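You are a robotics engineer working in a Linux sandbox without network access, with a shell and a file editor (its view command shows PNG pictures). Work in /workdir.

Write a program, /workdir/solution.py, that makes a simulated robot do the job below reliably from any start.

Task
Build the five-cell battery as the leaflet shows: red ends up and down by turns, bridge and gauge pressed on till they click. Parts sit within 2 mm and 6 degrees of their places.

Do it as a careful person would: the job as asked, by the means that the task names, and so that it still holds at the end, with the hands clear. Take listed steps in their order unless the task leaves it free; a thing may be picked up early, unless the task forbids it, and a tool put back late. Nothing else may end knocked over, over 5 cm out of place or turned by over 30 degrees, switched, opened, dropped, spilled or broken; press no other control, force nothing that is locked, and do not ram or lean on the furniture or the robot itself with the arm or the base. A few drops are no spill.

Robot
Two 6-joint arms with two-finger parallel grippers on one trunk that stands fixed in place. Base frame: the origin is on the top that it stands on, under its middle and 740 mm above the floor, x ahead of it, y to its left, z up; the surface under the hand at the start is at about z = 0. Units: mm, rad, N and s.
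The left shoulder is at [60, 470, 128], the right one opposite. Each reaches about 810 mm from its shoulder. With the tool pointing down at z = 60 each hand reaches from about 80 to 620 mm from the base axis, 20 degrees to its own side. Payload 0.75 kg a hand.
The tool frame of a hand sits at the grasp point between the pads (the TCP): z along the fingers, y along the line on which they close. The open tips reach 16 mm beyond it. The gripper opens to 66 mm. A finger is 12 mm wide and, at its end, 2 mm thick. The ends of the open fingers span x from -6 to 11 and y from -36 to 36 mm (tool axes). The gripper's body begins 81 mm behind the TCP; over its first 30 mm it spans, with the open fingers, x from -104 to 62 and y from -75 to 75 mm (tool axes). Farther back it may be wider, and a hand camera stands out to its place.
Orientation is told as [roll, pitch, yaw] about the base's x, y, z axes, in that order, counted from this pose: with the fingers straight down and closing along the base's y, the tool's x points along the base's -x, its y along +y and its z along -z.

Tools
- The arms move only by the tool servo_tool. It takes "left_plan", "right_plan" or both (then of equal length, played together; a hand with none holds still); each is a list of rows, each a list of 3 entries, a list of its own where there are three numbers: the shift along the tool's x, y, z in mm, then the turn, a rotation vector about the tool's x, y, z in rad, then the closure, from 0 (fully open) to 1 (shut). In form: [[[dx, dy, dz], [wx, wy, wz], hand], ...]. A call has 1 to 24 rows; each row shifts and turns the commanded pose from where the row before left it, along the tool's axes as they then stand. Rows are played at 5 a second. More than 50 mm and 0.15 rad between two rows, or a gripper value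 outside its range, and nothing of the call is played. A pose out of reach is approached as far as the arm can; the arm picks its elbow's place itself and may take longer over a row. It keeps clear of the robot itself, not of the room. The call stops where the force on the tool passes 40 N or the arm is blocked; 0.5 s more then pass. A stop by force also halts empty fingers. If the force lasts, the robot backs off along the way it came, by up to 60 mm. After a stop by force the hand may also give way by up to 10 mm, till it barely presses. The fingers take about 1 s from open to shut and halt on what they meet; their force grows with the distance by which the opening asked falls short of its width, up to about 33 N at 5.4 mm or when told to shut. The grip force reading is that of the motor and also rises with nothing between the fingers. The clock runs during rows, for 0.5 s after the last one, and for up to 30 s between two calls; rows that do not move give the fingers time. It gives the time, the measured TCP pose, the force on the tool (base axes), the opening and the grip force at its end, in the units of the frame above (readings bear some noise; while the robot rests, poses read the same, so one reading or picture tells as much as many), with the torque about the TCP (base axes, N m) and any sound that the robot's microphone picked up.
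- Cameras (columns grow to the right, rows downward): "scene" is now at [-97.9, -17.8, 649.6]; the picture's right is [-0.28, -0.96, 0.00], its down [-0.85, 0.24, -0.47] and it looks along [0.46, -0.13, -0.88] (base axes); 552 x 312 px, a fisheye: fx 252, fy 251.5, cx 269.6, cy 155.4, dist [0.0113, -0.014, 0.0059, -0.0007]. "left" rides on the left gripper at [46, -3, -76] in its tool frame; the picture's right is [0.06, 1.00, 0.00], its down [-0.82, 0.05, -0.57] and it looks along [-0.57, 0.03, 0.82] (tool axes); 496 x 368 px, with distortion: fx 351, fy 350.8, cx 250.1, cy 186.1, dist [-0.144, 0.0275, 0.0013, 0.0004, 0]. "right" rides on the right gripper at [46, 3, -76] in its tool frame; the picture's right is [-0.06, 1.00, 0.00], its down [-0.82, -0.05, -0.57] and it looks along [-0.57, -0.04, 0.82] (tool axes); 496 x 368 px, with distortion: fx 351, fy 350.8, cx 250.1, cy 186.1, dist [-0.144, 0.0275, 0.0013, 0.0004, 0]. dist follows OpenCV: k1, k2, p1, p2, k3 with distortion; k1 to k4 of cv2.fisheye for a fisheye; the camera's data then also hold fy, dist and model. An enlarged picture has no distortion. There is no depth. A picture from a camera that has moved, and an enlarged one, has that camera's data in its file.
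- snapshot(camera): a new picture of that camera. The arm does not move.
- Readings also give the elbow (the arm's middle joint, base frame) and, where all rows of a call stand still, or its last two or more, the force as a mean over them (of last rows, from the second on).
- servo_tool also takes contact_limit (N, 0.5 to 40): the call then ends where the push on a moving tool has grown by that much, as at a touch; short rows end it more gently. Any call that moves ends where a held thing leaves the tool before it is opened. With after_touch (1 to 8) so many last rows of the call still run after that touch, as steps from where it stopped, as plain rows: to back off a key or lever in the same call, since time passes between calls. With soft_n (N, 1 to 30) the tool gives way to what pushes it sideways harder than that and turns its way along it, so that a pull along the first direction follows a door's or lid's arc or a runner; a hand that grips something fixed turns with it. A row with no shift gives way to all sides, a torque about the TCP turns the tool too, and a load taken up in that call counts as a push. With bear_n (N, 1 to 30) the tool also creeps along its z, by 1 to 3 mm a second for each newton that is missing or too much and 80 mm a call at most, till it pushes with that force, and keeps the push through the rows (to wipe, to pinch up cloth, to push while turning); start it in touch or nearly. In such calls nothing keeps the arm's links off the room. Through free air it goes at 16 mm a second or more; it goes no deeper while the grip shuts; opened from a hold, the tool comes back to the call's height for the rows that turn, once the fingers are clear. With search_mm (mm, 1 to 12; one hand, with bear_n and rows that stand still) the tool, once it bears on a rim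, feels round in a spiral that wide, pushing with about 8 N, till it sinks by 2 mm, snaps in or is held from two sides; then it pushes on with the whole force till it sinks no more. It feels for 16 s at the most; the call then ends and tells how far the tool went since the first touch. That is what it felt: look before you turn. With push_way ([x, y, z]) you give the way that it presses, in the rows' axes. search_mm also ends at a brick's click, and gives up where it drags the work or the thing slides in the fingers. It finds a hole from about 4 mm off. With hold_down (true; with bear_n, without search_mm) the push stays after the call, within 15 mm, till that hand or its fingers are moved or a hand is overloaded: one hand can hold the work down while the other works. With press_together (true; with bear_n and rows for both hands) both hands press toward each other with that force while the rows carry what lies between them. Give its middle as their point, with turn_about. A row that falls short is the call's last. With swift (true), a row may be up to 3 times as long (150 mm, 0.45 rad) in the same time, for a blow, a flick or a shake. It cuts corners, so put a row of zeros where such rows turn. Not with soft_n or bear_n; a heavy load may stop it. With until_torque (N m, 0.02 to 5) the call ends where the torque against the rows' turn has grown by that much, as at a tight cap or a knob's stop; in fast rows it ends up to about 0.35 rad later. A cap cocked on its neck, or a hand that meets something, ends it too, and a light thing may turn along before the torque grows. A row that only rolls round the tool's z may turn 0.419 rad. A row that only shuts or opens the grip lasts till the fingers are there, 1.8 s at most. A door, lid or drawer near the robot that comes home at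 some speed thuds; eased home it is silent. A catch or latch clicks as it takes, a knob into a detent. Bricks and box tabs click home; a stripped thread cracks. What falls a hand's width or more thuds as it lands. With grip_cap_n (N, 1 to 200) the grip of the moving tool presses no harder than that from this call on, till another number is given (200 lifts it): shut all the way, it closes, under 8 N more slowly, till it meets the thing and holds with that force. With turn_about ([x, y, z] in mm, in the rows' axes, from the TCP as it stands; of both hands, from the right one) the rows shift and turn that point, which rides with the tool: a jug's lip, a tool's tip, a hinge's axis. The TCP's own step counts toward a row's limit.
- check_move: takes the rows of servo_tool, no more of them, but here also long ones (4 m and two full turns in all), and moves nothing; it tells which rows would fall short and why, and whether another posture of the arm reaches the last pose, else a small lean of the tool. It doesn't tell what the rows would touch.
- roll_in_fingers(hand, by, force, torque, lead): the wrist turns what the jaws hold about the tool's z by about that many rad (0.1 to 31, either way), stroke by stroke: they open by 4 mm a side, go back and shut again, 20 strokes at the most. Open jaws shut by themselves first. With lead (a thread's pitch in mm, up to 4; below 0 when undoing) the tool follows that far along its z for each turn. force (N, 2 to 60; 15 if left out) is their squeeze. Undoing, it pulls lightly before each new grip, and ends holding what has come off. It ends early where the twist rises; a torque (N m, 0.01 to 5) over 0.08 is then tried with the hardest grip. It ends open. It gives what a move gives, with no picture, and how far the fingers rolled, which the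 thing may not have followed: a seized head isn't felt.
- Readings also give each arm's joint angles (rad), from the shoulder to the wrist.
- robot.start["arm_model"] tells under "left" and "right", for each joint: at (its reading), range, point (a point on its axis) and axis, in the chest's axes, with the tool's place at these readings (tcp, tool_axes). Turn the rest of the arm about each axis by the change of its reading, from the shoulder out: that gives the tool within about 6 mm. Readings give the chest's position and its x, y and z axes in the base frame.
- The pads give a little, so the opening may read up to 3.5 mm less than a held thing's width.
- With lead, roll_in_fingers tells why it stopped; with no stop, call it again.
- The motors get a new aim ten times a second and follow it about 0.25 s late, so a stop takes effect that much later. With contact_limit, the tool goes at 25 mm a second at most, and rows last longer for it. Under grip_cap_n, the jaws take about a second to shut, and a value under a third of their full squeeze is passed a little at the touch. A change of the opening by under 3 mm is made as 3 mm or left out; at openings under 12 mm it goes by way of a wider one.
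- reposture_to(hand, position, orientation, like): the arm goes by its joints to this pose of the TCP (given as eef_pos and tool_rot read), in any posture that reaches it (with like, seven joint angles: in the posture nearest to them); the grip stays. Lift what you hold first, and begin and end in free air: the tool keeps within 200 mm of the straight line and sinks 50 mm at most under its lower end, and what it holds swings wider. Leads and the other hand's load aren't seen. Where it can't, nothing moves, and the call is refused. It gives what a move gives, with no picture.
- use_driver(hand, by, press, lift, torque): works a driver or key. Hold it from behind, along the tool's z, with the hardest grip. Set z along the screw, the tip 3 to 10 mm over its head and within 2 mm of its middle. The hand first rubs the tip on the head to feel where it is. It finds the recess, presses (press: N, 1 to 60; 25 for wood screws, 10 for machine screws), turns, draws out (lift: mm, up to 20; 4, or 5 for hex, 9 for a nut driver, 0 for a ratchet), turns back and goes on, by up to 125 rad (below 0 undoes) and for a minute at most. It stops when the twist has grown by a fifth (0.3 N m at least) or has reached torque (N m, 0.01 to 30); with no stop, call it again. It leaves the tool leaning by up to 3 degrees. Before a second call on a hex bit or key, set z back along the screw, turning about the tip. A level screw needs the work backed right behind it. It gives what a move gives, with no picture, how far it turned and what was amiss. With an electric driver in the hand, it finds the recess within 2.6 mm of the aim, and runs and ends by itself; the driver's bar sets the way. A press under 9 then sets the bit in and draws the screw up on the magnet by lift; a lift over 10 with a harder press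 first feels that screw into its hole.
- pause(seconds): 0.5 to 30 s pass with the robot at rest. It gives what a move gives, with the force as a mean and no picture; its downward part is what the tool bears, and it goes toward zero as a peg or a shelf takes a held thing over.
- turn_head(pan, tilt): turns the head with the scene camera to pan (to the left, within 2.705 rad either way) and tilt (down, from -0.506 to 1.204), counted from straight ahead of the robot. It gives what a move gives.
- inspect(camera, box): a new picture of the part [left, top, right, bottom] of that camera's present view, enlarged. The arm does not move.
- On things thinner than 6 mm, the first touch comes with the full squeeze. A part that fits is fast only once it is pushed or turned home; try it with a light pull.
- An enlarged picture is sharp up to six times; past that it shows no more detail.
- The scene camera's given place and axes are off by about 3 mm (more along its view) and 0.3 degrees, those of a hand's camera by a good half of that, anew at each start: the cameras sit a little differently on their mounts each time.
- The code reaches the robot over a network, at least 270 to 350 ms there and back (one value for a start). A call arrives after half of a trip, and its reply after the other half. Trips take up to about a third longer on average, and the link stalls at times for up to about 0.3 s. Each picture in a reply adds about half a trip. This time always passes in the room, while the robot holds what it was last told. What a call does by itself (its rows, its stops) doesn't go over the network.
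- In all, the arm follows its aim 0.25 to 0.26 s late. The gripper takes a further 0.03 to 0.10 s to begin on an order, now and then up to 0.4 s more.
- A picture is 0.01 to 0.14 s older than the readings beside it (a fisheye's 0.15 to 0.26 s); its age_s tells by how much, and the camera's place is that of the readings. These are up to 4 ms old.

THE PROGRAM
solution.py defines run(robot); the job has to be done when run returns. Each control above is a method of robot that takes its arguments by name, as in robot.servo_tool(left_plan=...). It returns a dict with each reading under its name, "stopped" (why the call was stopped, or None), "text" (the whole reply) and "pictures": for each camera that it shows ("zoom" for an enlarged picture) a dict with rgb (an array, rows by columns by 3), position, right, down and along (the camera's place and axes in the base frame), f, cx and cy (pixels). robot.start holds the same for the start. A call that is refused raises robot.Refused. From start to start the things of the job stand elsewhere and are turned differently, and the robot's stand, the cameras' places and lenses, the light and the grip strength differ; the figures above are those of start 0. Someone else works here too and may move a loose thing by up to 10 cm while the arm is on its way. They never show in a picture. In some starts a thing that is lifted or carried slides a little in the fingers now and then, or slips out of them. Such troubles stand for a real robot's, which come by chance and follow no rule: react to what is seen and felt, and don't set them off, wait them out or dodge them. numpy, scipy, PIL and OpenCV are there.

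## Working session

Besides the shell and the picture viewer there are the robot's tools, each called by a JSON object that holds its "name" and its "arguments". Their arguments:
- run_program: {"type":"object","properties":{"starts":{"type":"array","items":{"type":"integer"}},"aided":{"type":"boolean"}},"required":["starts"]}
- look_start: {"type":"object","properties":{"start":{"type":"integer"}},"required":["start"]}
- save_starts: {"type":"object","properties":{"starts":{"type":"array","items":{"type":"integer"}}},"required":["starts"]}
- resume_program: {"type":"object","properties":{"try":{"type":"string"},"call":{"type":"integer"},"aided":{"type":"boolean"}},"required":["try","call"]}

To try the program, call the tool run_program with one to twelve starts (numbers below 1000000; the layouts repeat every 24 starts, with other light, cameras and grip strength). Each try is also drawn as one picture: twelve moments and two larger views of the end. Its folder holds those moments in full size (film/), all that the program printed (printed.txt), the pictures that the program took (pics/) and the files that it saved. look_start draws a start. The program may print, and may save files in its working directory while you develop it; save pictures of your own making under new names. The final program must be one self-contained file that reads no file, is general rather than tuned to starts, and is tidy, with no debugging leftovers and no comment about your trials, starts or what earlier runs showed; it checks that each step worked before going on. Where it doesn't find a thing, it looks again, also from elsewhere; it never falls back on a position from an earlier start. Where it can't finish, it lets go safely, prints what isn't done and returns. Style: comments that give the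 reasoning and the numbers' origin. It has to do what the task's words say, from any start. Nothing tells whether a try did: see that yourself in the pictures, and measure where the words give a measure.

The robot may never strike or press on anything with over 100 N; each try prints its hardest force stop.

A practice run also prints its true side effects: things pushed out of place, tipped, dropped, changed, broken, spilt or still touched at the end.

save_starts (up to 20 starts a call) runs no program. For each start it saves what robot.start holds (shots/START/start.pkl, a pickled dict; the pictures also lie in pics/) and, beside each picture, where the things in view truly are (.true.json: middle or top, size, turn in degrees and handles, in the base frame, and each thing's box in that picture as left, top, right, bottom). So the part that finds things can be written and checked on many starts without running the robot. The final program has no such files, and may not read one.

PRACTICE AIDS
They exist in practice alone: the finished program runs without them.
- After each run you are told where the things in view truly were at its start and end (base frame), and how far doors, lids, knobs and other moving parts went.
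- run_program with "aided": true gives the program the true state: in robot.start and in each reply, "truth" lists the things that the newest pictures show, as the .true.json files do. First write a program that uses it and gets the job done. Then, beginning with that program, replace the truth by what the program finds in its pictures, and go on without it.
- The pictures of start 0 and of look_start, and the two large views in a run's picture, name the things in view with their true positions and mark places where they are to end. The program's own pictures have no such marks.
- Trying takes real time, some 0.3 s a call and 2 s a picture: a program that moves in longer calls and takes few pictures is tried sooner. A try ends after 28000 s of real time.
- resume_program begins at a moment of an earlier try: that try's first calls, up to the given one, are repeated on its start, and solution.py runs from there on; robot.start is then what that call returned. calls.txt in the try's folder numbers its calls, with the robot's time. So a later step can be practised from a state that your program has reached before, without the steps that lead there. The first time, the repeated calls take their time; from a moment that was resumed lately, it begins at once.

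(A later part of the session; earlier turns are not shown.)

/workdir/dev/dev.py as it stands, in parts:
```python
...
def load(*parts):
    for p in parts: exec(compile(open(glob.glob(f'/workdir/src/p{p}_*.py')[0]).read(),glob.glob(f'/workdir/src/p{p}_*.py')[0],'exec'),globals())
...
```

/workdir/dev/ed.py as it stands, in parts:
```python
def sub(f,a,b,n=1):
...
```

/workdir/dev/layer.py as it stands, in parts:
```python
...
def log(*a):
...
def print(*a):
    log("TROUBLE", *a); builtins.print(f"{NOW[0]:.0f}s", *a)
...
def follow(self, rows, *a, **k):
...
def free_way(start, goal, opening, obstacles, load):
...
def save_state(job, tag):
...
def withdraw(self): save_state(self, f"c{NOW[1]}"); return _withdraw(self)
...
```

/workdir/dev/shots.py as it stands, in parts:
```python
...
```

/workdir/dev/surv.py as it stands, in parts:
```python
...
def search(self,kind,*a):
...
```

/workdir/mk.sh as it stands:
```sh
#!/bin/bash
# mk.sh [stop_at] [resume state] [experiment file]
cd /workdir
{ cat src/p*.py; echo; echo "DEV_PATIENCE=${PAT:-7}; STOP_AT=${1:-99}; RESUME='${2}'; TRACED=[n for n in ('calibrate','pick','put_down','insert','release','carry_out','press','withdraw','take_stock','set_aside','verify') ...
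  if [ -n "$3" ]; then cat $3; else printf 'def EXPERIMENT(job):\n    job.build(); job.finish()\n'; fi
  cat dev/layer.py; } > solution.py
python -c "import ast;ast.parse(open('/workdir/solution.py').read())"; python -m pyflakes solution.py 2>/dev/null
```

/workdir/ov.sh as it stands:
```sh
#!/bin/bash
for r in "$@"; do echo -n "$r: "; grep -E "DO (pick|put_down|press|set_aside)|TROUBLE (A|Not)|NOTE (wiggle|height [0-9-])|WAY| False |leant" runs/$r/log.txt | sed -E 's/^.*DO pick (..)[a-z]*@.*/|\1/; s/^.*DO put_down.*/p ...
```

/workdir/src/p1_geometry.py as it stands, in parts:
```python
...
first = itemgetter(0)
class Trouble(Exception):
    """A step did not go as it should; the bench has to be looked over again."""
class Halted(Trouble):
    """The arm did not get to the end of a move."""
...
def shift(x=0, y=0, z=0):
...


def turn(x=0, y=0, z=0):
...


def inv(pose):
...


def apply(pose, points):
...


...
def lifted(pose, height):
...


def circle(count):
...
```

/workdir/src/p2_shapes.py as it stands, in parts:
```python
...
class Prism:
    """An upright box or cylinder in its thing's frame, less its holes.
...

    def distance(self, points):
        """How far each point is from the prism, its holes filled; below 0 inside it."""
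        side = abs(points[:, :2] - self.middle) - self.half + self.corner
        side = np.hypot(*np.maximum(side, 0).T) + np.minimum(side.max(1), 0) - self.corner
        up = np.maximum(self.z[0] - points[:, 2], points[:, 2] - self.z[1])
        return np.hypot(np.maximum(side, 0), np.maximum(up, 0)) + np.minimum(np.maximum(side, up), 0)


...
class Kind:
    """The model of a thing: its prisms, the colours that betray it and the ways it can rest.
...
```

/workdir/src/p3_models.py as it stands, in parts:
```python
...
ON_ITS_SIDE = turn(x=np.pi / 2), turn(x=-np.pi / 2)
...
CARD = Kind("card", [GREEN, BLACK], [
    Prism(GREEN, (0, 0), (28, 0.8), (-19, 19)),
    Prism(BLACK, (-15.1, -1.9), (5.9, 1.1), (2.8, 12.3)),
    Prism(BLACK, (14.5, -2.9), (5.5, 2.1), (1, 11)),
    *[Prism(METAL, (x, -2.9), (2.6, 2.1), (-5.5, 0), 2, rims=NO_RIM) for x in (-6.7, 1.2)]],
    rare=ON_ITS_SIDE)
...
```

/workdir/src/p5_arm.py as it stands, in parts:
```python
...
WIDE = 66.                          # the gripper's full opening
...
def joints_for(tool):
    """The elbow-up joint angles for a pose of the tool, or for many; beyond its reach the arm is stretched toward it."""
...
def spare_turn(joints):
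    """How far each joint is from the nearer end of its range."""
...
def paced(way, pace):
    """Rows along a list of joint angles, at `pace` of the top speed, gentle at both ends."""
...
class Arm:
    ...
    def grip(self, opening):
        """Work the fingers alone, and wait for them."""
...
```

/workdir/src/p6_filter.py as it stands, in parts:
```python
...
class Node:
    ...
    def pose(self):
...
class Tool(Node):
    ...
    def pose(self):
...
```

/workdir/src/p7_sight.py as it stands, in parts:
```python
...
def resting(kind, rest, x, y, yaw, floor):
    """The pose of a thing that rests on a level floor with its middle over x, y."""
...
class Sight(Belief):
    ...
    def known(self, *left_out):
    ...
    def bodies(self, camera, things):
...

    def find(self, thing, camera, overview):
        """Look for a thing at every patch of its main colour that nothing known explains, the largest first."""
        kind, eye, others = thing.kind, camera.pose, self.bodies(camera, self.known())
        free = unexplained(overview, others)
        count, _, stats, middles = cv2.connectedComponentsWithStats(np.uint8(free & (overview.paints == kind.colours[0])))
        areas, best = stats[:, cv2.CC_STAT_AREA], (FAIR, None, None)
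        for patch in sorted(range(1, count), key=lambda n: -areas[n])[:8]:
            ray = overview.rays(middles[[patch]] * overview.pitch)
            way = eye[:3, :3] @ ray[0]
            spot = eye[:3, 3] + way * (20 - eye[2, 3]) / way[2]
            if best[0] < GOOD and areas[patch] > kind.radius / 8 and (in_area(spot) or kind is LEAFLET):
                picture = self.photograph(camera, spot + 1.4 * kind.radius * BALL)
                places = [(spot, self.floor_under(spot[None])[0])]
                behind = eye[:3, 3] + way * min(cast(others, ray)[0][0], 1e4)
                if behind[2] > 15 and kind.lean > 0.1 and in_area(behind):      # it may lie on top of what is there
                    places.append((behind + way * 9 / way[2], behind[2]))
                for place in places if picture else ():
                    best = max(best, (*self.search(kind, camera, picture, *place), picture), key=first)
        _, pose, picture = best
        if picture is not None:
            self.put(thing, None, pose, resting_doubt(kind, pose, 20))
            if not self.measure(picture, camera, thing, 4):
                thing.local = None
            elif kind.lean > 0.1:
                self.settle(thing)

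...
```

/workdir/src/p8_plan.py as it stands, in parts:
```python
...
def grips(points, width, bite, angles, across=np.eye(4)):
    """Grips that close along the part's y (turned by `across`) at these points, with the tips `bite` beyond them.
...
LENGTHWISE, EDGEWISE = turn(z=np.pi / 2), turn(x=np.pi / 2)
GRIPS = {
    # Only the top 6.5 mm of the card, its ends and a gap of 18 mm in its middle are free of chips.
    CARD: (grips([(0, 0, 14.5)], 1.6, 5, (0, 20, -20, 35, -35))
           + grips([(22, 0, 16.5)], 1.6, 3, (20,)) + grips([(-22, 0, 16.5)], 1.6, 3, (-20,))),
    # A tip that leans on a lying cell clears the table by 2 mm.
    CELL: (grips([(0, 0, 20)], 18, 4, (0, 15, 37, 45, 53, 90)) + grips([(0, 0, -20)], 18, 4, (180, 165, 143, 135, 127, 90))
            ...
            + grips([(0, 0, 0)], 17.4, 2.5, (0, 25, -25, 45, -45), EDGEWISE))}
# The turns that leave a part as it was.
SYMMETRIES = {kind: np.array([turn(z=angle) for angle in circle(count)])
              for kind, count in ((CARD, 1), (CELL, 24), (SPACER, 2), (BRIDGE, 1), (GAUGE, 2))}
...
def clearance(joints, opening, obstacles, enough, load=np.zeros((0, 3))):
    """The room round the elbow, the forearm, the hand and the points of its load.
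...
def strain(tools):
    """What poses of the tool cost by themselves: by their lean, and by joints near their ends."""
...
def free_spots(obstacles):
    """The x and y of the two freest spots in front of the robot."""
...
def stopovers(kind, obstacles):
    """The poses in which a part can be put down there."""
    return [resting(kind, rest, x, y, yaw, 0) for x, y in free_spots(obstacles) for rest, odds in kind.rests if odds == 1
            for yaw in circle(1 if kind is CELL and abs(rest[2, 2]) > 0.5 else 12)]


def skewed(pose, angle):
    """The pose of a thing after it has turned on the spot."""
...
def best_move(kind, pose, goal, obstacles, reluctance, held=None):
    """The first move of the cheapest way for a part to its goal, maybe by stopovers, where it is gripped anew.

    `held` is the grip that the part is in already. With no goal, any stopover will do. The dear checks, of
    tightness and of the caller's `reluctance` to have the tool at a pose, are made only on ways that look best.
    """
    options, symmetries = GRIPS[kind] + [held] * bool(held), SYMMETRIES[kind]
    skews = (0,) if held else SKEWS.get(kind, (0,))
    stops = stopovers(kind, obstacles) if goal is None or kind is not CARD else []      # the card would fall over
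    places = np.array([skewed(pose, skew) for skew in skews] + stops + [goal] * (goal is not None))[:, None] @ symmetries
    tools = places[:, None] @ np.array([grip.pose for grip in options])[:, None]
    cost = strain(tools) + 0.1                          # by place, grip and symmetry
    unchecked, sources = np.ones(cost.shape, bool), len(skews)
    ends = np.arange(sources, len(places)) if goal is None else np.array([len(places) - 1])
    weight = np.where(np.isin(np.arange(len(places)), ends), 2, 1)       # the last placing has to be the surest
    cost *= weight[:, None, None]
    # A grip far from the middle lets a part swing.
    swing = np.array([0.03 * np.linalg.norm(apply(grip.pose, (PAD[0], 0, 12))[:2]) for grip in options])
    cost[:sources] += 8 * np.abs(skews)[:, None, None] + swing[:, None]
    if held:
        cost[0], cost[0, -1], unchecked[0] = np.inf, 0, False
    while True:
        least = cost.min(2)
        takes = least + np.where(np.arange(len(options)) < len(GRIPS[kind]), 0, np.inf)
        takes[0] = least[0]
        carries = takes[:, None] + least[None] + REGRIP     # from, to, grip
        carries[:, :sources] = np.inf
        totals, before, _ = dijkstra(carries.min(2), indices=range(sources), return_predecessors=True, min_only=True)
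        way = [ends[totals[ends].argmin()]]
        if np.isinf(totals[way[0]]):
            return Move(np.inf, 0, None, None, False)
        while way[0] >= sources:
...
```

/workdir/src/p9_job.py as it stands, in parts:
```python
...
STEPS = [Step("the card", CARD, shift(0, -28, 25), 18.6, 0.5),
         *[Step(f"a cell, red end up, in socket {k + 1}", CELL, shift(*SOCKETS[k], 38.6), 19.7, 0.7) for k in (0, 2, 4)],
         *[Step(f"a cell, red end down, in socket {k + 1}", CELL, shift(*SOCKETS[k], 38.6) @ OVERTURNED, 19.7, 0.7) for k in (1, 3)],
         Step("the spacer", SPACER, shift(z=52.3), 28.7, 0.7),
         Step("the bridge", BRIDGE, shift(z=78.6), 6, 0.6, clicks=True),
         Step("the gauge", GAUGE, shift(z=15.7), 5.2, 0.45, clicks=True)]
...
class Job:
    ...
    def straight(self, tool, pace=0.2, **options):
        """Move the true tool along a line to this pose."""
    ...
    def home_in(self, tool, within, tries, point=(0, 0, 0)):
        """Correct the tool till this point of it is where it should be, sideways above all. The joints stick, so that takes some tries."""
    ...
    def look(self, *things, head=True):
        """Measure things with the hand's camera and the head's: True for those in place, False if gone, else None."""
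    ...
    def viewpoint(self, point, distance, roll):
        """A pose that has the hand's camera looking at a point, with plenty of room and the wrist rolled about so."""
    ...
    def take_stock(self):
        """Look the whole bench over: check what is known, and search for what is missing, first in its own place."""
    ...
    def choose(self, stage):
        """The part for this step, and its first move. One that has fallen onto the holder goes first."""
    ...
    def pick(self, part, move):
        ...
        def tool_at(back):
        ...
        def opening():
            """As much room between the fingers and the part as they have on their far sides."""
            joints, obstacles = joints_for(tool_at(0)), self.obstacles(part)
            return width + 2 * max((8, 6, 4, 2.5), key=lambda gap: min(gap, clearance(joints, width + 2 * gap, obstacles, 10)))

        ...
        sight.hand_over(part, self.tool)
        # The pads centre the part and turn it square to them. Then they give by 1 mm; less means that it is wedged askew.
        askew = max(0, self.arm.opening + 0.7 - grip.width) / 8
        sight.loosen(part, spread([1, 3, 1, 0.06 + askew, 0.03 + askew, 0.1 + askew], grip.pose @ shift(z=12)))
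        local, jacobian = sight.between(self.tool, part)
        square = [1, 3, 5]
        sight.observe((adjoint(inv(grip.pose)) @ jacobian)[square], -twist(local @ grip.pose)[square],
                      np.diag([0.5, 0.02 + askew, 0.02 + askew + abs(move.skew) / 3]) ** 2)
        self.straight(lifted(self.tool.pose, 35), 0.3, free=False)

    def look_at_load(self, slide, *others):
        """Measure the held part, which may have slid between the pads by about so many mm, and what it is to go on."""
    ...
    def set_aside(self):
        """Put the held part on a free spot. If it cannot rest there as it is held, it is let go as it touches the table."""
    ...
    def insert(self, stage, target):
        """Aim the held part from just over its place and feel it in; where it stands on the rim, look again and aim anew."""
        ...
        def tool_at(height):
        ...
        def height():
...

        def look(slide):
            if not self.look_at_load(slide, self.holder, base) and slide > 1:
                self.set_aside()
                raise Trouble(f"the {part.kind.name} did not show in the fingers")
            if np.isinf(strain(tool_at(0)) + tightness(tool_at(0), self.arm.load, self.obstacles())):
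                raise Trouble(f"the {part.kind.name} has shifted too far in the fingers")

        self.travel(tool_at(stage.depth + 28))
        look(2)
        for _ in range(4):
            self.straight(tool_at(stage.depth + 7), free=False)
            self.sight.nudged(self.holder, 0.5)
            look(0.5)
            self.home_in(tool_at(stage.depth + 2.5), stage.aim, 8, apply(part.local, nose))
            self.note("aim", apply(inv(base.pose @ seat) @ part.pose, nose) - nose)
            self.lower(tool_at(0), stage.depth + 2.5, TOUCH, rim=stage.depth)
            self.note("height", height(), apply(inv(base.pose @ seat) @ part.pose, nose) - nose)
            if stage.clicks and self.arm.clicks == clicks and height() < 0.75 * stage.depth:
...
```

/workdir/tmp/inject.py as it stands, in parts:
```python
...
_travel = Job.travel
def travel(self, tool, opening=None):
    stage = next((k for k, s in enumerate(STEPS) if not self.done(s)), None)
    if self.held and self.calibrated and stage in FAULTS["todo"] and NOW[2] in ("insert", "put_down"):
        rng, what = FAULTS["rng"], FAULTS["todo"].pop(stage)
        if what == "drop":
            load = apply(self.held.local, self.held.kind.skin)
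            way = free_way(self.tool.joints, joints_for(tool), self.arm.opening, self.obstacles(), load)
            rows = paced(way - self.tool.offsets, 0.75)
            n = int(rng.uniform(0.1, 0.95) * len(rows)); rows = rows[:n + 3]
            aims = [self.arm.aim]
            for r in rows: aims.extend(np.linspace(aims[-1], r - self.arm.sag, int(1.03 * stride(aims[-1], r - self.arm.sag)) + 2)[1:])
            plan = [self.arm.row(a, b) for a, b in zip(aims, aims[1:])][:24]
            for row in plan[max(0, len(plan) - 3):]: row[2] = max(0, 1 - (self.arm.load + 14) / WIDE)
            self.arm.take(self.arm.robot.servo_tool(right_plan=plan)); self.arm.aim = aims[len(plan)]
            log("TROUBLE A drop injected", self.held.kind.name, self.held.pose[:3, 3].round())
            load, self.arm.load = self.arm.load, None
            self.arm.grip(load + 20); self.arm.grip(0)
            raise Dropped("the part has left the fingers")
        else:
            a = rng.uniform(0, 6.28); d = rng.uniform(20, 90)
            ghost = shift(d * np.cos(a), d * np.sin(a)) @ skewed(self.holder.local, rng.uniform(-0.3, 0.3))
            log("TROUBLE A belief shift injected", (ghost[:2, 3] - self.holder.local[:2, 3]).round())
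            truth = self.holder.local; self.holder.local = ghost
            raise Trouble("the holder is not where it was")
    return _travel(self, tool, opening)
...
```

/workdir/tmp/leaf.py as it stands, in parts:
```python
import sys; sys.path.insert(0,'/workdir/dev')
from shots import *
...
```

```bash
cd /workdir; for s in 10 8 6 7 4 11 9; do echo "== $s"; grep -E "DO (pick|put_down|press|set_aside|insert)|TROUBLE A|NOTE (wiggle|height [0-9-])| False |WAY" runs/031_start$s/log.txt | sed -E 's/WAY tried ([0-9]+) gaps \[ *([0-9-]+).* ([0-9-]+)\]/WAY \1 \2..\3/; s/ moved.*//; s/ skew.*//; s/ up\[.*\] cost/ cost/; s/DO insert.*/ins/; s/NOTE height ([0-9.-]+).*/h\1/; s/NOTE wiggle.*/w/; s/DO put_down.*/pd/; s/TROUBLE A //; s/ c[0-9]+ / /; s/ +/ /g' | awk '{ if ($2=="w"||$2=="ins"||$2=="pd"||$2 ~ /^h[0-9-]/) printf "%s ", $2; else printf "| %s ", $0 } END {print ""}' | cut -c1-2600; done
```

```text
== 10
| 60s DO pick card@[ 234. -361. 26.] cost 3.5 ins | 82s #21 head holder False m0.37 q0.12 n42 | 82s #23 hand holder False m0.16 q0.14 n71 | 82s setback: the holder is not where it was. | 96s #28 head holder False m0.32 q0.06 n59 ins h1.61 | 155s DO pick cell@[ 264. -105. 10.] cost 7.5 ins | 239s drop injected cell [ 246. -199. 89.] | 242s setback: the part has left the fingers. | 255s #63 head cell False m0.11 q0.23 n13 | 255s DO pick cell@[ 172. -255. 10.] cost 11.9 pd | 340s DO pick cell@[ 141. -310. 9.] cost 8.0 | 340s WAY 53 24..25 ins w h0.27 | 438s DO pick cell@[179. 52. 10.] cost 12.1 pd | 512s WAY 53 25..23 | 553s DO pick cell@[ 137. -316. 9.] cost 8.5 | 553s WAY 53 14..25 ins h0.59 | 640s DO pick cell@[332. -42. 15.] cost 12.2 pd | 696s drop injected cell [ 235. -181. 114.] | 700s setback: the part has left the fingers. | 708s #118 head cell False m0.06 q0.11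 n13 | 708s DO pick cell@[ 338. -160. 10.] cost 12.0 pd | 794s DO pick cell@[ 143. -305. 9.] cost 8.0 | 794s WAY 53 24..25 ins h-0.38 | 859s DO pick cell@[326. 37. 38.] cost 4.7 ins | 879s WAY 26 12..11 w h0.58 | 929s DO pick cell@[270. 62. 38.] cost 4.6 ins | 949s WAY 62 11..7 h-0.12 | 994s DO pick spacer@[ 293. -405. 11.] cost 5.1 ins h0.65 | 1075s DO pick bridge@[ 375. -474. 13.] cost 4.5 ins | 1101s drop injected bridge [ 226. -215. 101.] | 1104s setback: the part has left the fingers. | 1113s #222 head bridge False m0.24 q0.15 n13 | 1113s DO pick bridge@[ 286. -266. 10.] cost 3.7 ins h-0.08 | 1174s DO pick gauge@[ 230. -451. 15.] cost 4.8 ins w h1.62 
== 8
| 60s DO pick card@[ 215. -426. 26.] cost 6.1 ins h1.36 | 129s DO pick cell@[313. -66. 38.] cost 3.3 ins h0.51 | 180s DO pick cell@[258. -37. 38.] cost 3.3 ins | 197s belief shift injected [16. 24.] | 197s setback: the holder is not where it was. | 205s #52 head holder False m0.46 q0.13 n55 ins h0.63 | 252s DO pick cell@[ 284. -115. 16.] cost 9.0 ins | 277s drop injected cell [ 246. -207. 78.] | 280s setback: the part has left the fingers. | 293s #87 head cell False m0.06 q0.11 n12 | 293s DO pick cell@[ 242. -189. 13.] cost 11.7 pd | 368s DO pick cell@[ 141. -170. 9.] cost 7.8 ins h-0.68 | 426s DO pick cell@[318. -19. 38.] cost 3.5 ins | 450s WAY 62 14..22 h1.60 | 503s DO pick cell@[265. 10. 38.] cost 3.5 ins | 519s WAY 52 14..6 h1.01 | 568s DO pick spacer@[ 275. -470. 10.] cost 5.3 ins h1.26 | 634s DO pick bridge@[ 332. -415. 13.] cost 4.4 ins h1.45 | 690s DO pick gauge@[ 216. -520. 15.] cost 4.8 ins | 715s drop injected gauge [ 310. -272. 128.] | 719s setback: the part has left the fingers. | 724s #198 head gauge False m0.38 q0.62 n5 | 724s DO pick gauge@[ 309. -338. 10.] cost 11.5 | 738s #200 hand gauge False m0.49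 q0.49 n84 | 738s setback: the gauge is not where it was. | 754s #206 head gauge False m0.35 q0.22 n64 | 754s #207 head gauge False m0.41 q0.64 n6 | 754s DO pick gauge@[ 309. -338. 10.] cost 12.1 | 772s #209 hand gauge False m0.43 q0.47 n84 | 772s setback: the gauge is not where it was. | 809s DO pick gauge@[ 308. -338. 10.] cost 22.5 pd | 878s DO pick gauge@[ 141. -170. 9.] cost 12.5 ins w h3.14 
== 6
| 62s DO pick card@[ 224. -369. 26.] cost 3.5 ins h0.71 | 130s DO pick cell@[ 245. -120. 10.] cost 7.3 ins h0.16 | 208s DO pick cell@[322. -47. 15.] cost 11.7 pd | 232s WAY 21 19..16 | 261s DO pick cell@[139. -49. 9.] cost 7.9 | 261s WAY 18 3..13 ins h0.07 | 326s DO pick cell@[233. 17. 17.] cost 13.2 pd | 354s drop injected cell [ 157. -102. 43.] | 357s setback: the part has left the fingers. | 367s #81 head cell False m0.04 q0.09 n13 | 367s DO pick cell@[170. -71. 10.] cost 8.6 ins w h0.16 | 448s DO pick cell@[264. 62. 38.] cost 4.5 ins | 475s belief shift injected [70. 51.] | 475s setback: the holder is not where it was. | 484s #106 head holder False m0.34 q0.12 n59 ins | 484s WAY 26 25..14 h0.70 | 538s DO pick cell@[321. 37. 38.] cost 4.7 ins | 563s drop injected cell [ 242. -244. 89.] | 566s setback: the part has left the fingers. | 574s #143 head cell False m0.23 q0.12 n12 | 574s DO pick cell@[ 165. -193. 9.] cost 10.3 pd | 629s DO pick cell@[140. -51. 32.] cost 3.5 ins h0.65 | 685s DO pick spacer@[ 287. -412. 11.] cost 4.9 ins h0.64 | 748s DO pick bridge@[ 372. -447. 13.] cost 4.3 ins h0.58 | 803s DO pick gauge@[ 224. -433. 15.] cost 5.3 ins w h1.30 
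== 7
| 66s DO pick card@[ 232. -364. 26.] cost 3.4 ins h2.19 | 114s DO pick cell@[256. -41. 38.] cost 3.3 ins h0.73 | 174s DO pick cell@[312. -16. 38.] cost 3.4 ins h0.85 | 235s DO pick cell@[256. 8. 38.] cost 3.4 ins | 258s drop injected cell [ 246. -173. 110.] | 261s setback: the part has left the fingers. | 266s #76 head cell False m0.06 q0.12 n12 | 266s DO pick cell@[313. -49. 15.] cost 12.3 ins | 306s WAY 64 21..15 h-0.63 | 361s DO pick cell@[314. 33. 38.] cost 4.5 ins | 387s belief shift injected [54. 65.] | 387s setback: the holder is not where it was. | 396s #101 head holder False m0.34 q0.11 n54 ins w w w h-0.10 | 461s DO pick cell@[259. 59. 38.] cost 4.6 ins | 481s WAY 16 16..5 | 486s drop injected cell [ 257. -194. 94.] | 490s setback: the part has left the fingers. | 498s #138 head cell False m0.07 q0.14 n12 | 498s DO pick cell@[189. -82. 9.] cost 13.5 pd | 536s WAY 21 16..25 | 566s DO pick cell@[ 142. -268. 32.] cost 3.4 ins | 586s WAY 19 25..6 h1.32 | 624s DO pick spacer@[ 293. -409. 11.] cost 4.9 ins h1.16 | 683s DO pick bridge@[ 356. -411. 13.] cost 4.3 | 700s setback: the part has left the fingers. | 710s #204 head bridge False m0.16 q0.07 n10 | 710s DO pick bridge@[ 357. -411. 13.] cost 4.2 ins h1.19 | 763s DO pick gauge@[ 200. -513. 9.] cost 5.7 ins w w w h3.62 | 844s DO press the gauge 
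== 4
| 59s DO pick card@[ 241. -362. 26.] cost 3.5 ins h-0.39 | 118s DO pick cell@[337. -8. 38.] cost 3.5 ins h-0.11 | 167s DO pick cell@[252. -70. 15.] cost 11.5 pd | 218s DO pick cell@[ 160. -149. 9.] cost 7.5 ins h-0.03 | 291s DO pick cell@[149. 34. 10.] cost 11.7 pd | 332s DO pick cell@[ 162. -146. 9.] cost 7.9 ins h-0.63 | 386s DO pick cell@[274. 60. 38.] cost 4.6 ins | 403s belief shift injected [-30. -5.] | 403s setback: the holder is not where it was. | 412s #96 head holder False m0.69 q0.61 n55 ins h0.03 | 468s DO pick cell@[333. 41. 39.] cost 4.7 ins h-0.26 | 527s DO pick spacer@[ 301. -406. 11.] cost 4.9 ins | 548s drop injected spacer [ 338. -189. 112.] | 551s setback: the part has left the fingers. | 560s #155 head spacer False m0.06 q0.11 n10 | 560s DO pick spacer@[ 301. -258. 8.] cost 8.0 ins h0.56 | 627s #179 hand cell False m0.54 q0.82 n2 | 627s DO pick bridge@[ 363. -427. 13.] cost 4.4 ins h-0.06 | 680s DO pick gauge@[ 216. -490. 14.] cost 5.6 | 687s #195 hand gauge False m0.12 q0.20 n84 | 687s setback: the gauge is not where it was. | 702s DO pick gauge@[ 188. -545. 9.] cost 7.3 ins | 722s belief shift injected [-51. 14.] | 722s setback: the holder is not where it was. | 728s #207 head holder False m0.45 q0.45 n58 ins h0.14 
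== 11
| 57s DO pick card@[ 231. -361. 26.] cost 3.5 ins h1.38 | 116s DO pick cell@[ 291. -132. 10.] cost 18.7 pd | 149s drop injected cell [142. -91. 36.] | 152s setback: the part has left the fingers. | 162s #46 head cell False m0.02 q0.05 n11 | 162s DO pick cell@[222. -93. 10.] cost 8.5 ins h2.13 | 250s DO pick cell@[315. -85. 13.] cost 11.7 pd | 302s DO pick cell@[142. -89. 9.] cost 7.9 ins h0.23 | 372s DO pick cell@[229. 20. 16.] cost 13.3 pd | 429s DO pick cell@[141. -89. 9.] cost 7.8 ins | 450s WAY 67 11..11 w h-2.14 | 522s DO pick cell@[316. 37. 38.] cost 4.7 ins h1.06 | 581s DO pick cell@[261. 62. 38.] cost 4.6 ins | 602s drop injected cell [266. 46. 167.] | 605s setback: the part has left the fingers. | 612s #139 head cell False m0.29 q0.11 n11 | 612s DO pick cell@[220. 59. 21.] cost 14.1 pd | 686s DO pick cell@[141. -89. 9.] cost 10.5 pd | 728s DO pick cell@[ 142. -269. 32.] cost 3.4 ins | 746s WAY 75 25..6 h2.75 | 791s DO pick spacer@[ 290. -404. 11.] cost 4.9 ins h-0.12 | 855s DO pick bridge@[ 393. -406. 10.] cost 4.7 ins | 875s belief shift injected [-31. -46.] | 875s setback: the holder is not where it was. | 877s setback: the part has left the fingers. | 886s #202 head holder False m0.37 q0.16 n59 | 886s #205 head bridge False m0.27 q0.25 n15 | 886s DO pick bridge@[ 393. -409. 11.] cost 5.3 ins h1.96 | 947s DO pick gauge@[ 201. -503. 12.] cost 9.7 ins h2.63 
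== 9
| 55s DO pick card@[ 223. -352. 26.] cost 3.4 ins h0.56 | 108s DO pick cell@[256. -41. 38.] cost 3.3 ins h0.03 | 169s DO pick cell@[313. -19. 38.] cost 3.4 ins h-0.44 | 216s DO pick cell@[258. 8. 38.] cost 3.4 ins | 234s drop injected cell [ 293. -234. 97.] | 238s setback: the part has left the fingers. | 247s #76 head cell False m0.05 q0.09 n11 | 247s DO pick cell@[ 233. -123. 12.] cost 11.6 pd | 301s DO pick cell@[ 144. -130. 9.] cost 8.1 ins h0.07 | 353s DO pick cell@[260. 59. 38.] cost 4.6 ins | 373s belief shift injected [ 5. -21.] | 373s setback: the holder is not where it was. ins h-0.67 | 432s DO pick cell@[316. 32. 38.] cost 4.6 ins | 453s WAY 18 14..6 h0.32 | 500s DO pick spacer@[ 287. -389. 11.] cost 4.9 ins h0.48 | 560s #175 hand cell False m0.51 q0.73 n4 | 560s DO pick bridge@[ 350. -386. 13.] cost 4.4 ins h0.60 | 607s DO pick gauge@[ 226. -507. 10.] cost 14.2 pd | 639s drop injected gauge [ 141. -135. 45.] | 642s setback: the part has left the fingers. | 651s #198 head gauge False m0.30 q0.57 n9 | 651s DO pick gauge@[ 202. -147. 9.] cost 4.8 ins h1.90 
```

View /workdir/runs/031_start5/film.png

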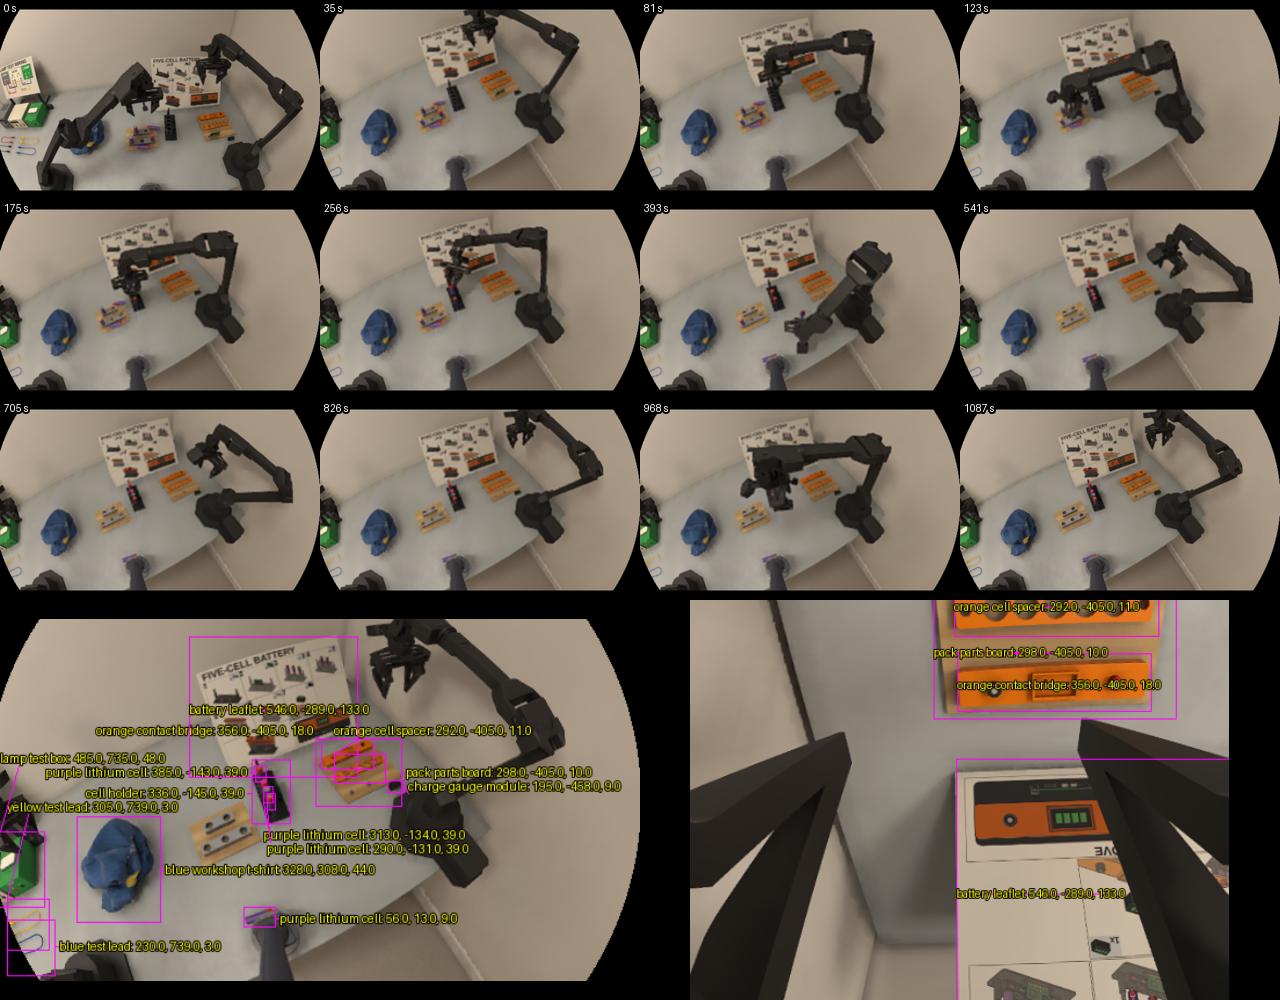

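```bash
cd /workdir; cat > tmp/stat.py <<'EOF'
import re,glob,numpy as np,collections
big=[];unseen=[];n=0;F=[]
for f in sorted(glob.glob('runs/0[23][016]_*/log.txt')):
    if not re.search('/0(26|30|31)_',f): continue
    L=open(f).read().split('\n'); phase=''; part=''
    for i,l in enumerate(L):
        m=re.search(r'DO (\w+) ?(.*)',l)
        if m:
            phase=m[1]
            if phase=='insert': part=[k for k in ('card','cell','spacer','bridge','gauge') if k in m[2]][0]
        m=re.search(r'follow n(\d+) at .* err \[(.*?)\] dq .* F \[(.*?)\]',l)
        if m and int(m[1])>=7 and int(m[1])!=18:
            e=np.array(m[2].split(),float); fz=float(m[3].split(',')[2]); F.append((fz,np.linalg.norm(e),e[2]))
            if fz>6 or np.linalg.norm(e)>9: big.append((f[5:17],l[:120]))
        m=re.search(r'#(\d+) hand (\w+) (\w+)',l)
        if m and phase=='insert' and m[2]==part:
            n+=1
            head=[x for x in L[i-6:i] if f'head {part} ' in x]
            hv=re.search(rf'head {part} (\w+)',head[-1])[1] if head else '-'
            if m[3]!='True' and hv!='True': unseen.append((f[5:17],hv,l[:100]))
F=np.array(F); print(len(F),np.percentile(F,[0,1,50,99,100],axis=0))
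for b in big: print(*b)
print(n)
for u in unseen: print(*u)
EOF
python tmp/stat.py; echo; for f in runs/02[0-9]_*/log.txt runs/030*/log.txt runs/031*/log.txt; do grep -B1 -H "TROUBLE A setback: the .* is not where it was" $f | grep -A1 -v "TROUBLE\|^--" | grep "TROUBLE A set" | sed 's/runs.//; s/.log.txt//; s/TROUBLE A setback: //' ; done | head -50
```

```text
918 [[ -3.5          0.2236068  -15.1       ]
 [ -2.5          0.53607569  -8.983     ]
 [ -0.2          3.14563179  -0.3       ]
 [  2.5         10.80417816   7.383     ]
 [ 18.2        102.57904269  90.6       ]]
026_start24/ 385s c232     follow n20 at [ 358. -487.  351.] err [48.1  0.7 90.6] dq [  -9  200 -495   19  248  -22] F [2.9, 0.2, 3.6
026_start25/ 360s c220     follow n9 at [335.  29.  95.] err [  2.3   0.5 -15.1] dq [ -1  55 -56  -6  22 -11] F [1.0, 3.0, -0.6] w 33
026_start26/ 344s c201     follow n19 at [ 292. -475.  264.] err [-5.4  4.7  6.3] dq [  1 -36   7  22  -2  -7] F [3.3, -1.2, 0.5] w 1
026_start29/ 505s c270     follow n24 at [ 359. -137.  131.] err [-0.   2.9  9.2] dq [  1 -16  -7   7  -1   3] F [-3.2, -3.3, -1.5] w
030_start30/ 150s c85     follow n17 at [ 302. -260.  124.] err [-1.7 -2.6 10.4] dq [  1 -47  14  -2  -3   2] F [-0.7, 0.0, 1.0] w 16
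030_start48/ 246s c150     follow n24 at [ 202. -154.  109.] err [ 1.1 -8.1 -4.2] dq [ -4  -2   8  31  12 -31] F [0.0, -0.6, 2.0] w 1
031_start3/l 451s c312     follow n26 at [ 350. -180.  133.] err [ 3.9  5.4 16. ] dq [ -1 -25 -15  12 -10  -4] F [1.0, 0.5, 18.2] w 1
031_start3/l 552s c383     follow n23 at [ 388. -217.   56.] err [-4.  -1.2 -9.7] dq [ 6 19  5 -9  4 10] F [-0.2, -0.2, 2.2] w 29.90
031_start5/l 362s c202     follow n22 at [340.   1.  89.] err [ -5.7   4.1 -11.2] dq [ 18  22 -13 -25  -3  23] F [-2.7, -4.0, 0.6] w 
031_start5/l 546s c314     follow n10 at [ 154. -146.  236.] err [-0.5  2.7 -8.9] dq [ 13  26   1 -16   1  11] F [-1.0, -4.8, -2.3] w
031_start5/l 593s c352     follow n10 at [ 157. -145.  234.] err [  1.9   3.9 -10.6] dq [ 11  31  -2 -23  -4   5] F [-0.5, -4.3, -1.5
031_start5/l 640s c390     follow n10 at [ 156. -145.  235.] err [ 0.8  3.5 -9.6] dq [ 12  30  -3 -20   1  13] F [-1.7, -3.2, -1.2] w
031_start5/l 710s c438     follow n10 at [ 155. -146.  234.] err [-0.2  3.3 -9.9] dq [ 13  28   1 -17  -2  12] F [-1.6, -3.9, -2.3] w
031_start5/l 756s c476     follow n10 at [ 155. -144.  233.] err [  0.5   4.4 -11.3] dq [ 13  34  -1 -18  -3  11] F [-1.8, -3.2, -2.0
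031_start5/l 803s c514     follow n10 at [ 155. -146.  235.] err [-0.3  2.7 -8.8] dq [ 14  23   3 -19  -4  17] F [-0.3, -4.1, -0.8] w
031_start5/l 921s c600     follow n10 at [ 146. -144.  235.] err [-8.1  4.6 -9. ] dq [26 23  5  2 -3 22] F [-0.9, -4.0, -2.5] w 65.90
031_start5/l 968s c638     follow n10 at [ 150. -145.  234.] err [-4.7  3.9 -9.6] dq [ 24  23   6 -13  -5  20] F [-1.1, -4.4, -2.5] w
031_start5/l 1062s c714     follow n10 at [ 150. -147.  235.] err [-4.   2.2 -9.3] dq [ 25  15  14 -22 -11  27] F [-1.6, -3.8, -2.4] 
031_start6/l 166s c89     follow n17 at [ 301. -257.  124.] err [-3.2  0.1  8.9] dq [  9 -33   2   6   8   0] F [-0.3, -0.1, 1.2] w 1
031_start7/l 295s c194     follow n32 at [358. -52.  61.] err [-11.4   7.   -4.6] dq [25  7  5  2 -1 23] F [-4.3, -4.1, 0.8] w 23.10
581
031_start3/l False 454s c317   #106 hand cell False m0.55 q0.63 n54 moved [-1.1  5.2 -5. ] [16.4 -2.6  0.1] sig [0.2 0.

026_start25:52s c26 the holder is not where it was.
026_start25:360s c223 the cell is not where it was.
026_start26:709s c444 the gauge is not where it was.
026_start26:735s c459 the gauge is not where it was.
026_start29:677s c383 the gauge is not where it was.
030_start31:525s c340 the gauge is not where it was.
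031_start10:82s c40 the holder is not where it was.
031_start3:552s c387 the cell is not where it was.
031_start3:1233s c697 the holder is not where it was.
031_start3:1443s c761 the holder is not where it was.
031_start3:1475s c777 the holder is not where it was.
031_start4:687s c438 the gauge is not where it was.
031_start8:738s c506 the gauge is not where it was.
031_start8:772s c531 the gauge is not where it was.
```

```bash
cd /workdir; python - <<'EOF'
import json,glob
for f in glob.glob('shots/0/pics/*scene*.true.json'):
    d=json.load(open(f))
    for t in (d if isinstance(d,list) else d.get('things',d)):
        if 'card' in t['name'] or 'bridge' in t['name']: print(t)
EOF
for r in runs/030_start3[0-5]; do grep -A1 "DO insert the card" $r/log.txt | tail -1 | cut -c1-150; done; ls runs/030_start30; cd dev; python shots.py 030_start30 16-24
```

```text
{'name': 'green protection card', 'centre': [220.0, -411.0, 25.0], 'size': [56.0, 6.0, 38.0], 'yaw': -75.0, 'tilt': 2, 'foot_top_z': [6.0, 44.0], 'box': [355, 126, 370, 138]}
{'name': 'orange contact bridge', 'centre': [361.0, -400.0, 18.0], 'size': [164.0, 32.0, 23.0], 'yaw': 88.0, 'tilt': 0, 'foot_top_z': [6.0, 29.0], 'box': [317, 93, 364, 113]}
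76s c41     follow n17 at [ 266. -233.   91.] err [-0.5 -1.7 -1.3] dq [ 1  5  0 -5  8  1] F [-1.8, -2.1, -0.1] w 0.50
83s c40     follow n10 at [ 259. -155.   93.] err [-0.5 -1.7 -3.9] dq [ 2 10  0 -7  6  0] F [-1.4, -2.9, -0.1] w 0.30
72s c35     follow n6 at [ 267. -189.   94.] err [1.7 0.7 0.2] dq [ 1  4 -6 -6  1  4] F [-1.9, -4.4, -1.7] w 0.50
84s c41     follow n18 at [ 298. -203.   90.] err [ 2.4  0.8 -1.7] dq [ -2  12 -10  -3   3  -9] F [-2.5, -3.0, -0.8] w 0.50
81s c38     follow n17 at [ 283. -194.   99.] err [ 2.4 -1.1 -0.8] dq [ -1   5  -4 -12   3   2] F [-1.9, -2.8, -0.4] w 0.40
calls.txt
film
film.png
log.txt
pics
printed.txt
shots.pkl
solution.py
state_c110.pkl
state_c171.pkl
state_c229.pkl
state_c262.pkl
state_c293.pkl
state_c30.pkl
state_c332.pkl
state_c363.pkl
state_c410.pkl
state_c72.pkl
```

View /workdir/tmp/a.png

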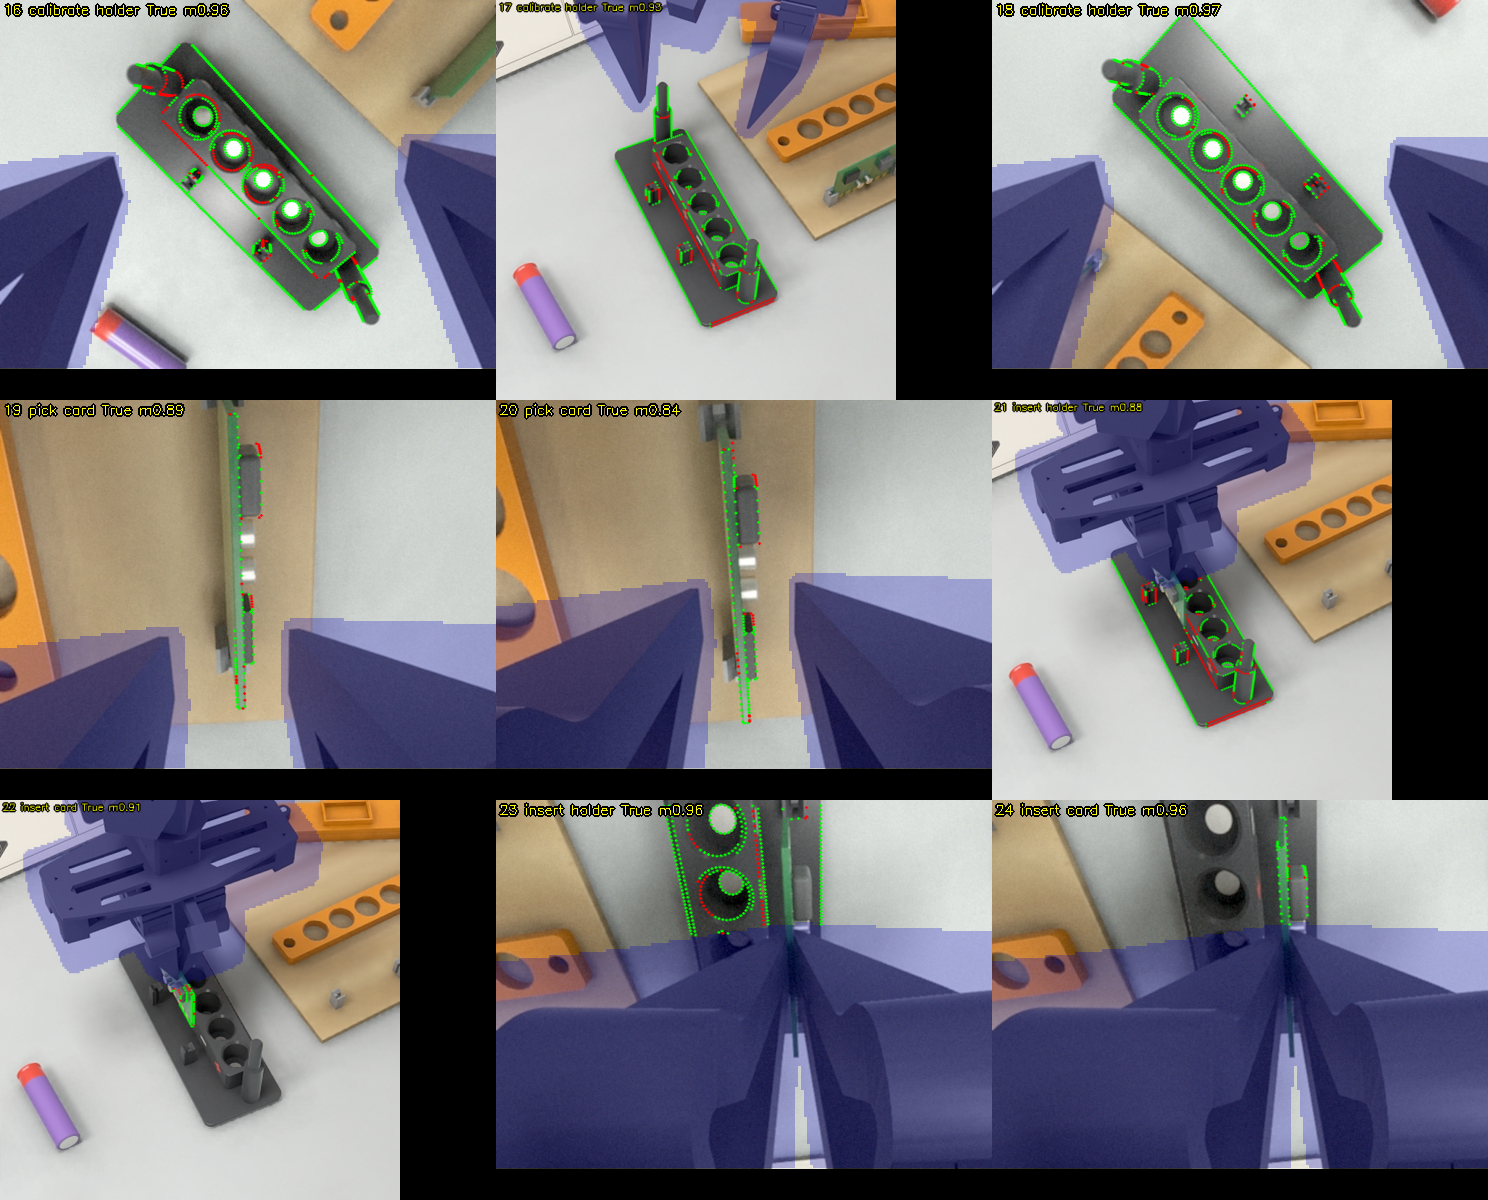

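```bash
cd /workdir; cat dev/ed.py; cat > tmp/edit1.py <<'EOF'
import sys; sys.path.insert(0,'/workdir/dev')
from ed import *
# 1. headroom
sub(9,'''    def travel(self, tool, opening=None):
        """Swing over to this pose by the joints, in an arch as low as the things in between allow."""
        load = apply(self.held.local, self.held.kind.skin) if self.held else np.zeros((0, 3))
        way = free_way(self.tool.joints, joints_for(tool), max(self.arm.opening, opening or 0), self.obstacles(), load)
        self.arm.follow(paced(way - self.tool.offsets, 0.75), opening)
''','''    def load(self):
        return apply(self.held.local, self.held.kind.skin) if self.held else np.zeros((0, 3))

    def travel(self, tool, opening=None):
        """Swing over to this pose by the joints, in an arch as low as the things in between allow."""
        way = free_way(self.tool.joints, joints_for(tool), max(self.arm.opening, opening or 0), self.obstacles(), self.load())
        self.arm.follow(paced(way - self.tool.offsets, 0.75), opening)
        if self.arm.push > 10 and self.tool.pose[2, 3] > tool[2, 3] + 5:
            raise Halted("the hand has come down on something")

    def with_headroom(self, tool):
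        """The lowest pose over this one that has room for the 15 mm by which a swing may miss its end."""
        poses, obstacles = [lifted(tool, height) for height in range(0, 61, 10)], self.obstacles()
        poses = poses[:1] + [pose for pose in poses[1:] if spare_turn(joints_for(pose)).min() > 0]
        return max(poses, key=lambda pose: clearance(joints_for(pose), self.arm.opening, obstacles, 15, self.load()) // 3)
''')
sub(9,'''        self.straight(lifted(self.tool.pose, 35), 0.3, free=False)

    def look_at_load''','''        self.straight(self.with_headroom(lifted(self.tool.pose, 35)), 0.3, free=False)

    def look_at_load''')
sub(9,'''            if not self.look_at_load(slide, self.holder, base) and slide > 1:
                self.set_aside()
                raise Trouble(f"the {part.kind.name} did not show in the fingers")''','''            if not self.look_at_load(slide, self.holder, base):
                if slide > 1:       # even with room all round
                    self.set_aside()
                raise Trouble(f"the {part.kind.name} did not show in the fingers")''')
sub(9,'''        self.travel(tool_at(stage.depth + 28))
        look(2)
''','''        self.travel(self.with_headroom(tool_at(stage.depth + 28)))
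        look(2)
        self.home_in(tool_at(height()), 2.5, 2, apply(part.local, nose))        # so as to pass between its neighbours
''')
sub(9,'''            return width + 2 * max((8, 6, 4, 2.5), key=lambda gap: min(gap, clearance(joints, width + 2 * gap, obstacles, 10)))''',
'''            gap = max((8, 6, 4, 2.5), key=lambda gap: min(gap, clearance(joints, width + 2 * gap, obstacles, 10)))
            return min(width + 2 * gap, WIDE)''')
# 4. a fallen card
sub(8,'''# The turns that leave a part as it was.''','''# A card that has fallen flat is taken by its large chip or, if it lies on its chips, by its ends.
FALLEN_CARD = (grips([(14.5, -4.2, 2)], 11, 0, (-37, -45, -53), LENGTHWISE) + grips([(14.5, -1, 6.5)], 11, 0, (-90,), LENGTHWISE)
               + grips([(0, 0, 9)], 56, 0, (37, 45, 53), LENGTHWISE) + grips([(0, -3, 0)], 56, 0, (90,), LENGTHWISE))
# The turns that leave a part as it was.''')
sub(8,'''    """The poses in which a part can be put down there."""
    return [resting(kind, rest, x, y, yaw, 0) for x, y in free_spots(obstacles) for rest, odds in kind.rests if odds == 1
''','''    """The poses in which a part can be put down there. The card stands only in a slot."""
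    rests = ON_ITS_SIDE if kind is CARD else [rest for rest, odds in kind.rests if odds == 1]
    return [resting(kind, rest, x, y, yaw, 0) for x, y in free_spots(obstacles) for rest in rests
''')
sub(8,'''    options, symmetries = GRIPS[kind] + [held] * bool(held), SYMMETRIES[kind]
''','''    known = FALLEN_CARD if kind is CARD and pose[2, 2] < 0.5 else GRIPS[kind]
    options, symmetries = known + [held] * bool(held), SYMMETRIES[kind]
''')
sub(8,'''    stops = stopovers(kind, obstacles) if goal is None or kind is not CARD else []      # the card would fall over
    places = np.array([skewed(pose, skew) for skew in skews] + stops + [goal] * (goal is not None))[:, None] @ symmetries
''','''    places = [skewed(pose, skew) for skew in skews] + stopovers(kind, obstacles) + [goal] * (goal is not None)
    places = np.array(places)[:, None] @ symmetries
''')
sub(8,"np.arange(len(options)) < len(GRIPS[kind])","np.arange(len(options)) < len(known)")
# 3. composite
sub(2,'''    def distance(self, points):
        """How far each point is from the prism''','''    def moved(self, pose):
        """The same prism in a frame whose axes are parallel to its own, or opposite."""
        ends = apply(pose, [(*self.middle, z) for z in self.z])
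        order = 1 if pose[2, 2] > 0 else -1
        return Prism(self.paint, ends[0, :2], self.half, ends[::order, 2], self.corner,
                     [hole.moved(pose) for hole in self.holes], self.sharp[::order])

    def distance(self, points):
        """How far each point is from the prism''')
sub(7,'''    def find(self, thing, camera, overview):
        """Look for a thing at every patch of its main colour that nothing known explains, the largest first."""
        kind, eye, others = thing.kind, camera.pose, self.bodies(camera, self.known())
''','''    def whole(self, thing):
        """The model of a thing together with the parts that sit in it."""
        parts = [(self.whole(part), part.local) for part in self.things if part.parent is thing and part.local is not None]
        if not parts:
            return thing.kind
        colours = dict.fromkeys(thing.kind.colours + [colour for kind, _ in parts for colour in kind.colours])
        prisms = thing.kind.prisms + [prism.moved(pose) for kind, pose in parts for prism in kind.prisms]
        return Kind(thing.kind.name, list(colours), prisms, lean=thing.kind.lean)

    def find(self, thing, camera, overview):
        """Look for a thing at every patch of its main colour that nothing known explains, the largest first."""
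        kind, eye, others = self.whole(thing), camera.pose, self.bodies(camera, self.known())
''')
EOF
python tmp/edit1.py
cat > tmp/e_card.py <<'EOF'
def drop_card(job, lean):
    job.pick(*job.choose(STEPS[0]))
    part = job.held
    x, y = free_spots(job.obstacles())[0]
    best = []
    for yaw in circle(12):
        target = shift(x, y, 24) @ turn(z=yaw) @ turn(x=lean)
        best.append((strain(target @ inv(part.local)) + abs(yaw - YAW) * 0.3, target))
    target = min(best, key=first)[1]
    job.travel(lifted(target, 30) @ inv(part.local)); job.straight(target @ inv(part.local))
    job.held = job.arm.load = None; part.local = None
    job.arm.grip(60); job.withdraw()
    job.take_stock()
    log("TROUBLE card", part.pose if part.found else None)
    if part.found:
        job.travel(job.viewpoint(part.pose[:3, 3], 150, 0), WIDE); job.look(part)
    save_state(job, f"c{NOW[1]}")
YAW = 1
def EXPERIMENT(job):
    drop_card(job, LEAN)
LEAN = 0.4
EOF
./mk.sh 99 /workdir/runs/030_start30/state_c30.pkl tmp/e_card.py
```

```text
def sub(f,a,b,n=1):
    f=[x for x in __import__('glob').glob(f'/workdir/src/p{f}_*.py')][0] if isinstance(f,int) else f
    s=open(f).read(); assert s.count(a)>=1,(f,a); assert n==0 or s.count(a)==n,(f,a,s.count(a)); open(f,'w').write(s.replace(a,b))
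def between(f,a,b,new):
    f=[x for x in __import__('glob').glob(f'/workdir/src/p{f}_*.py')][0] if isinstance(f,int) else f
    s=open(f).read(); i=s.index(a); j=s.index(b,i) if b else len(s); open(f,'w').write(s[:i]+new+s[j:])
```

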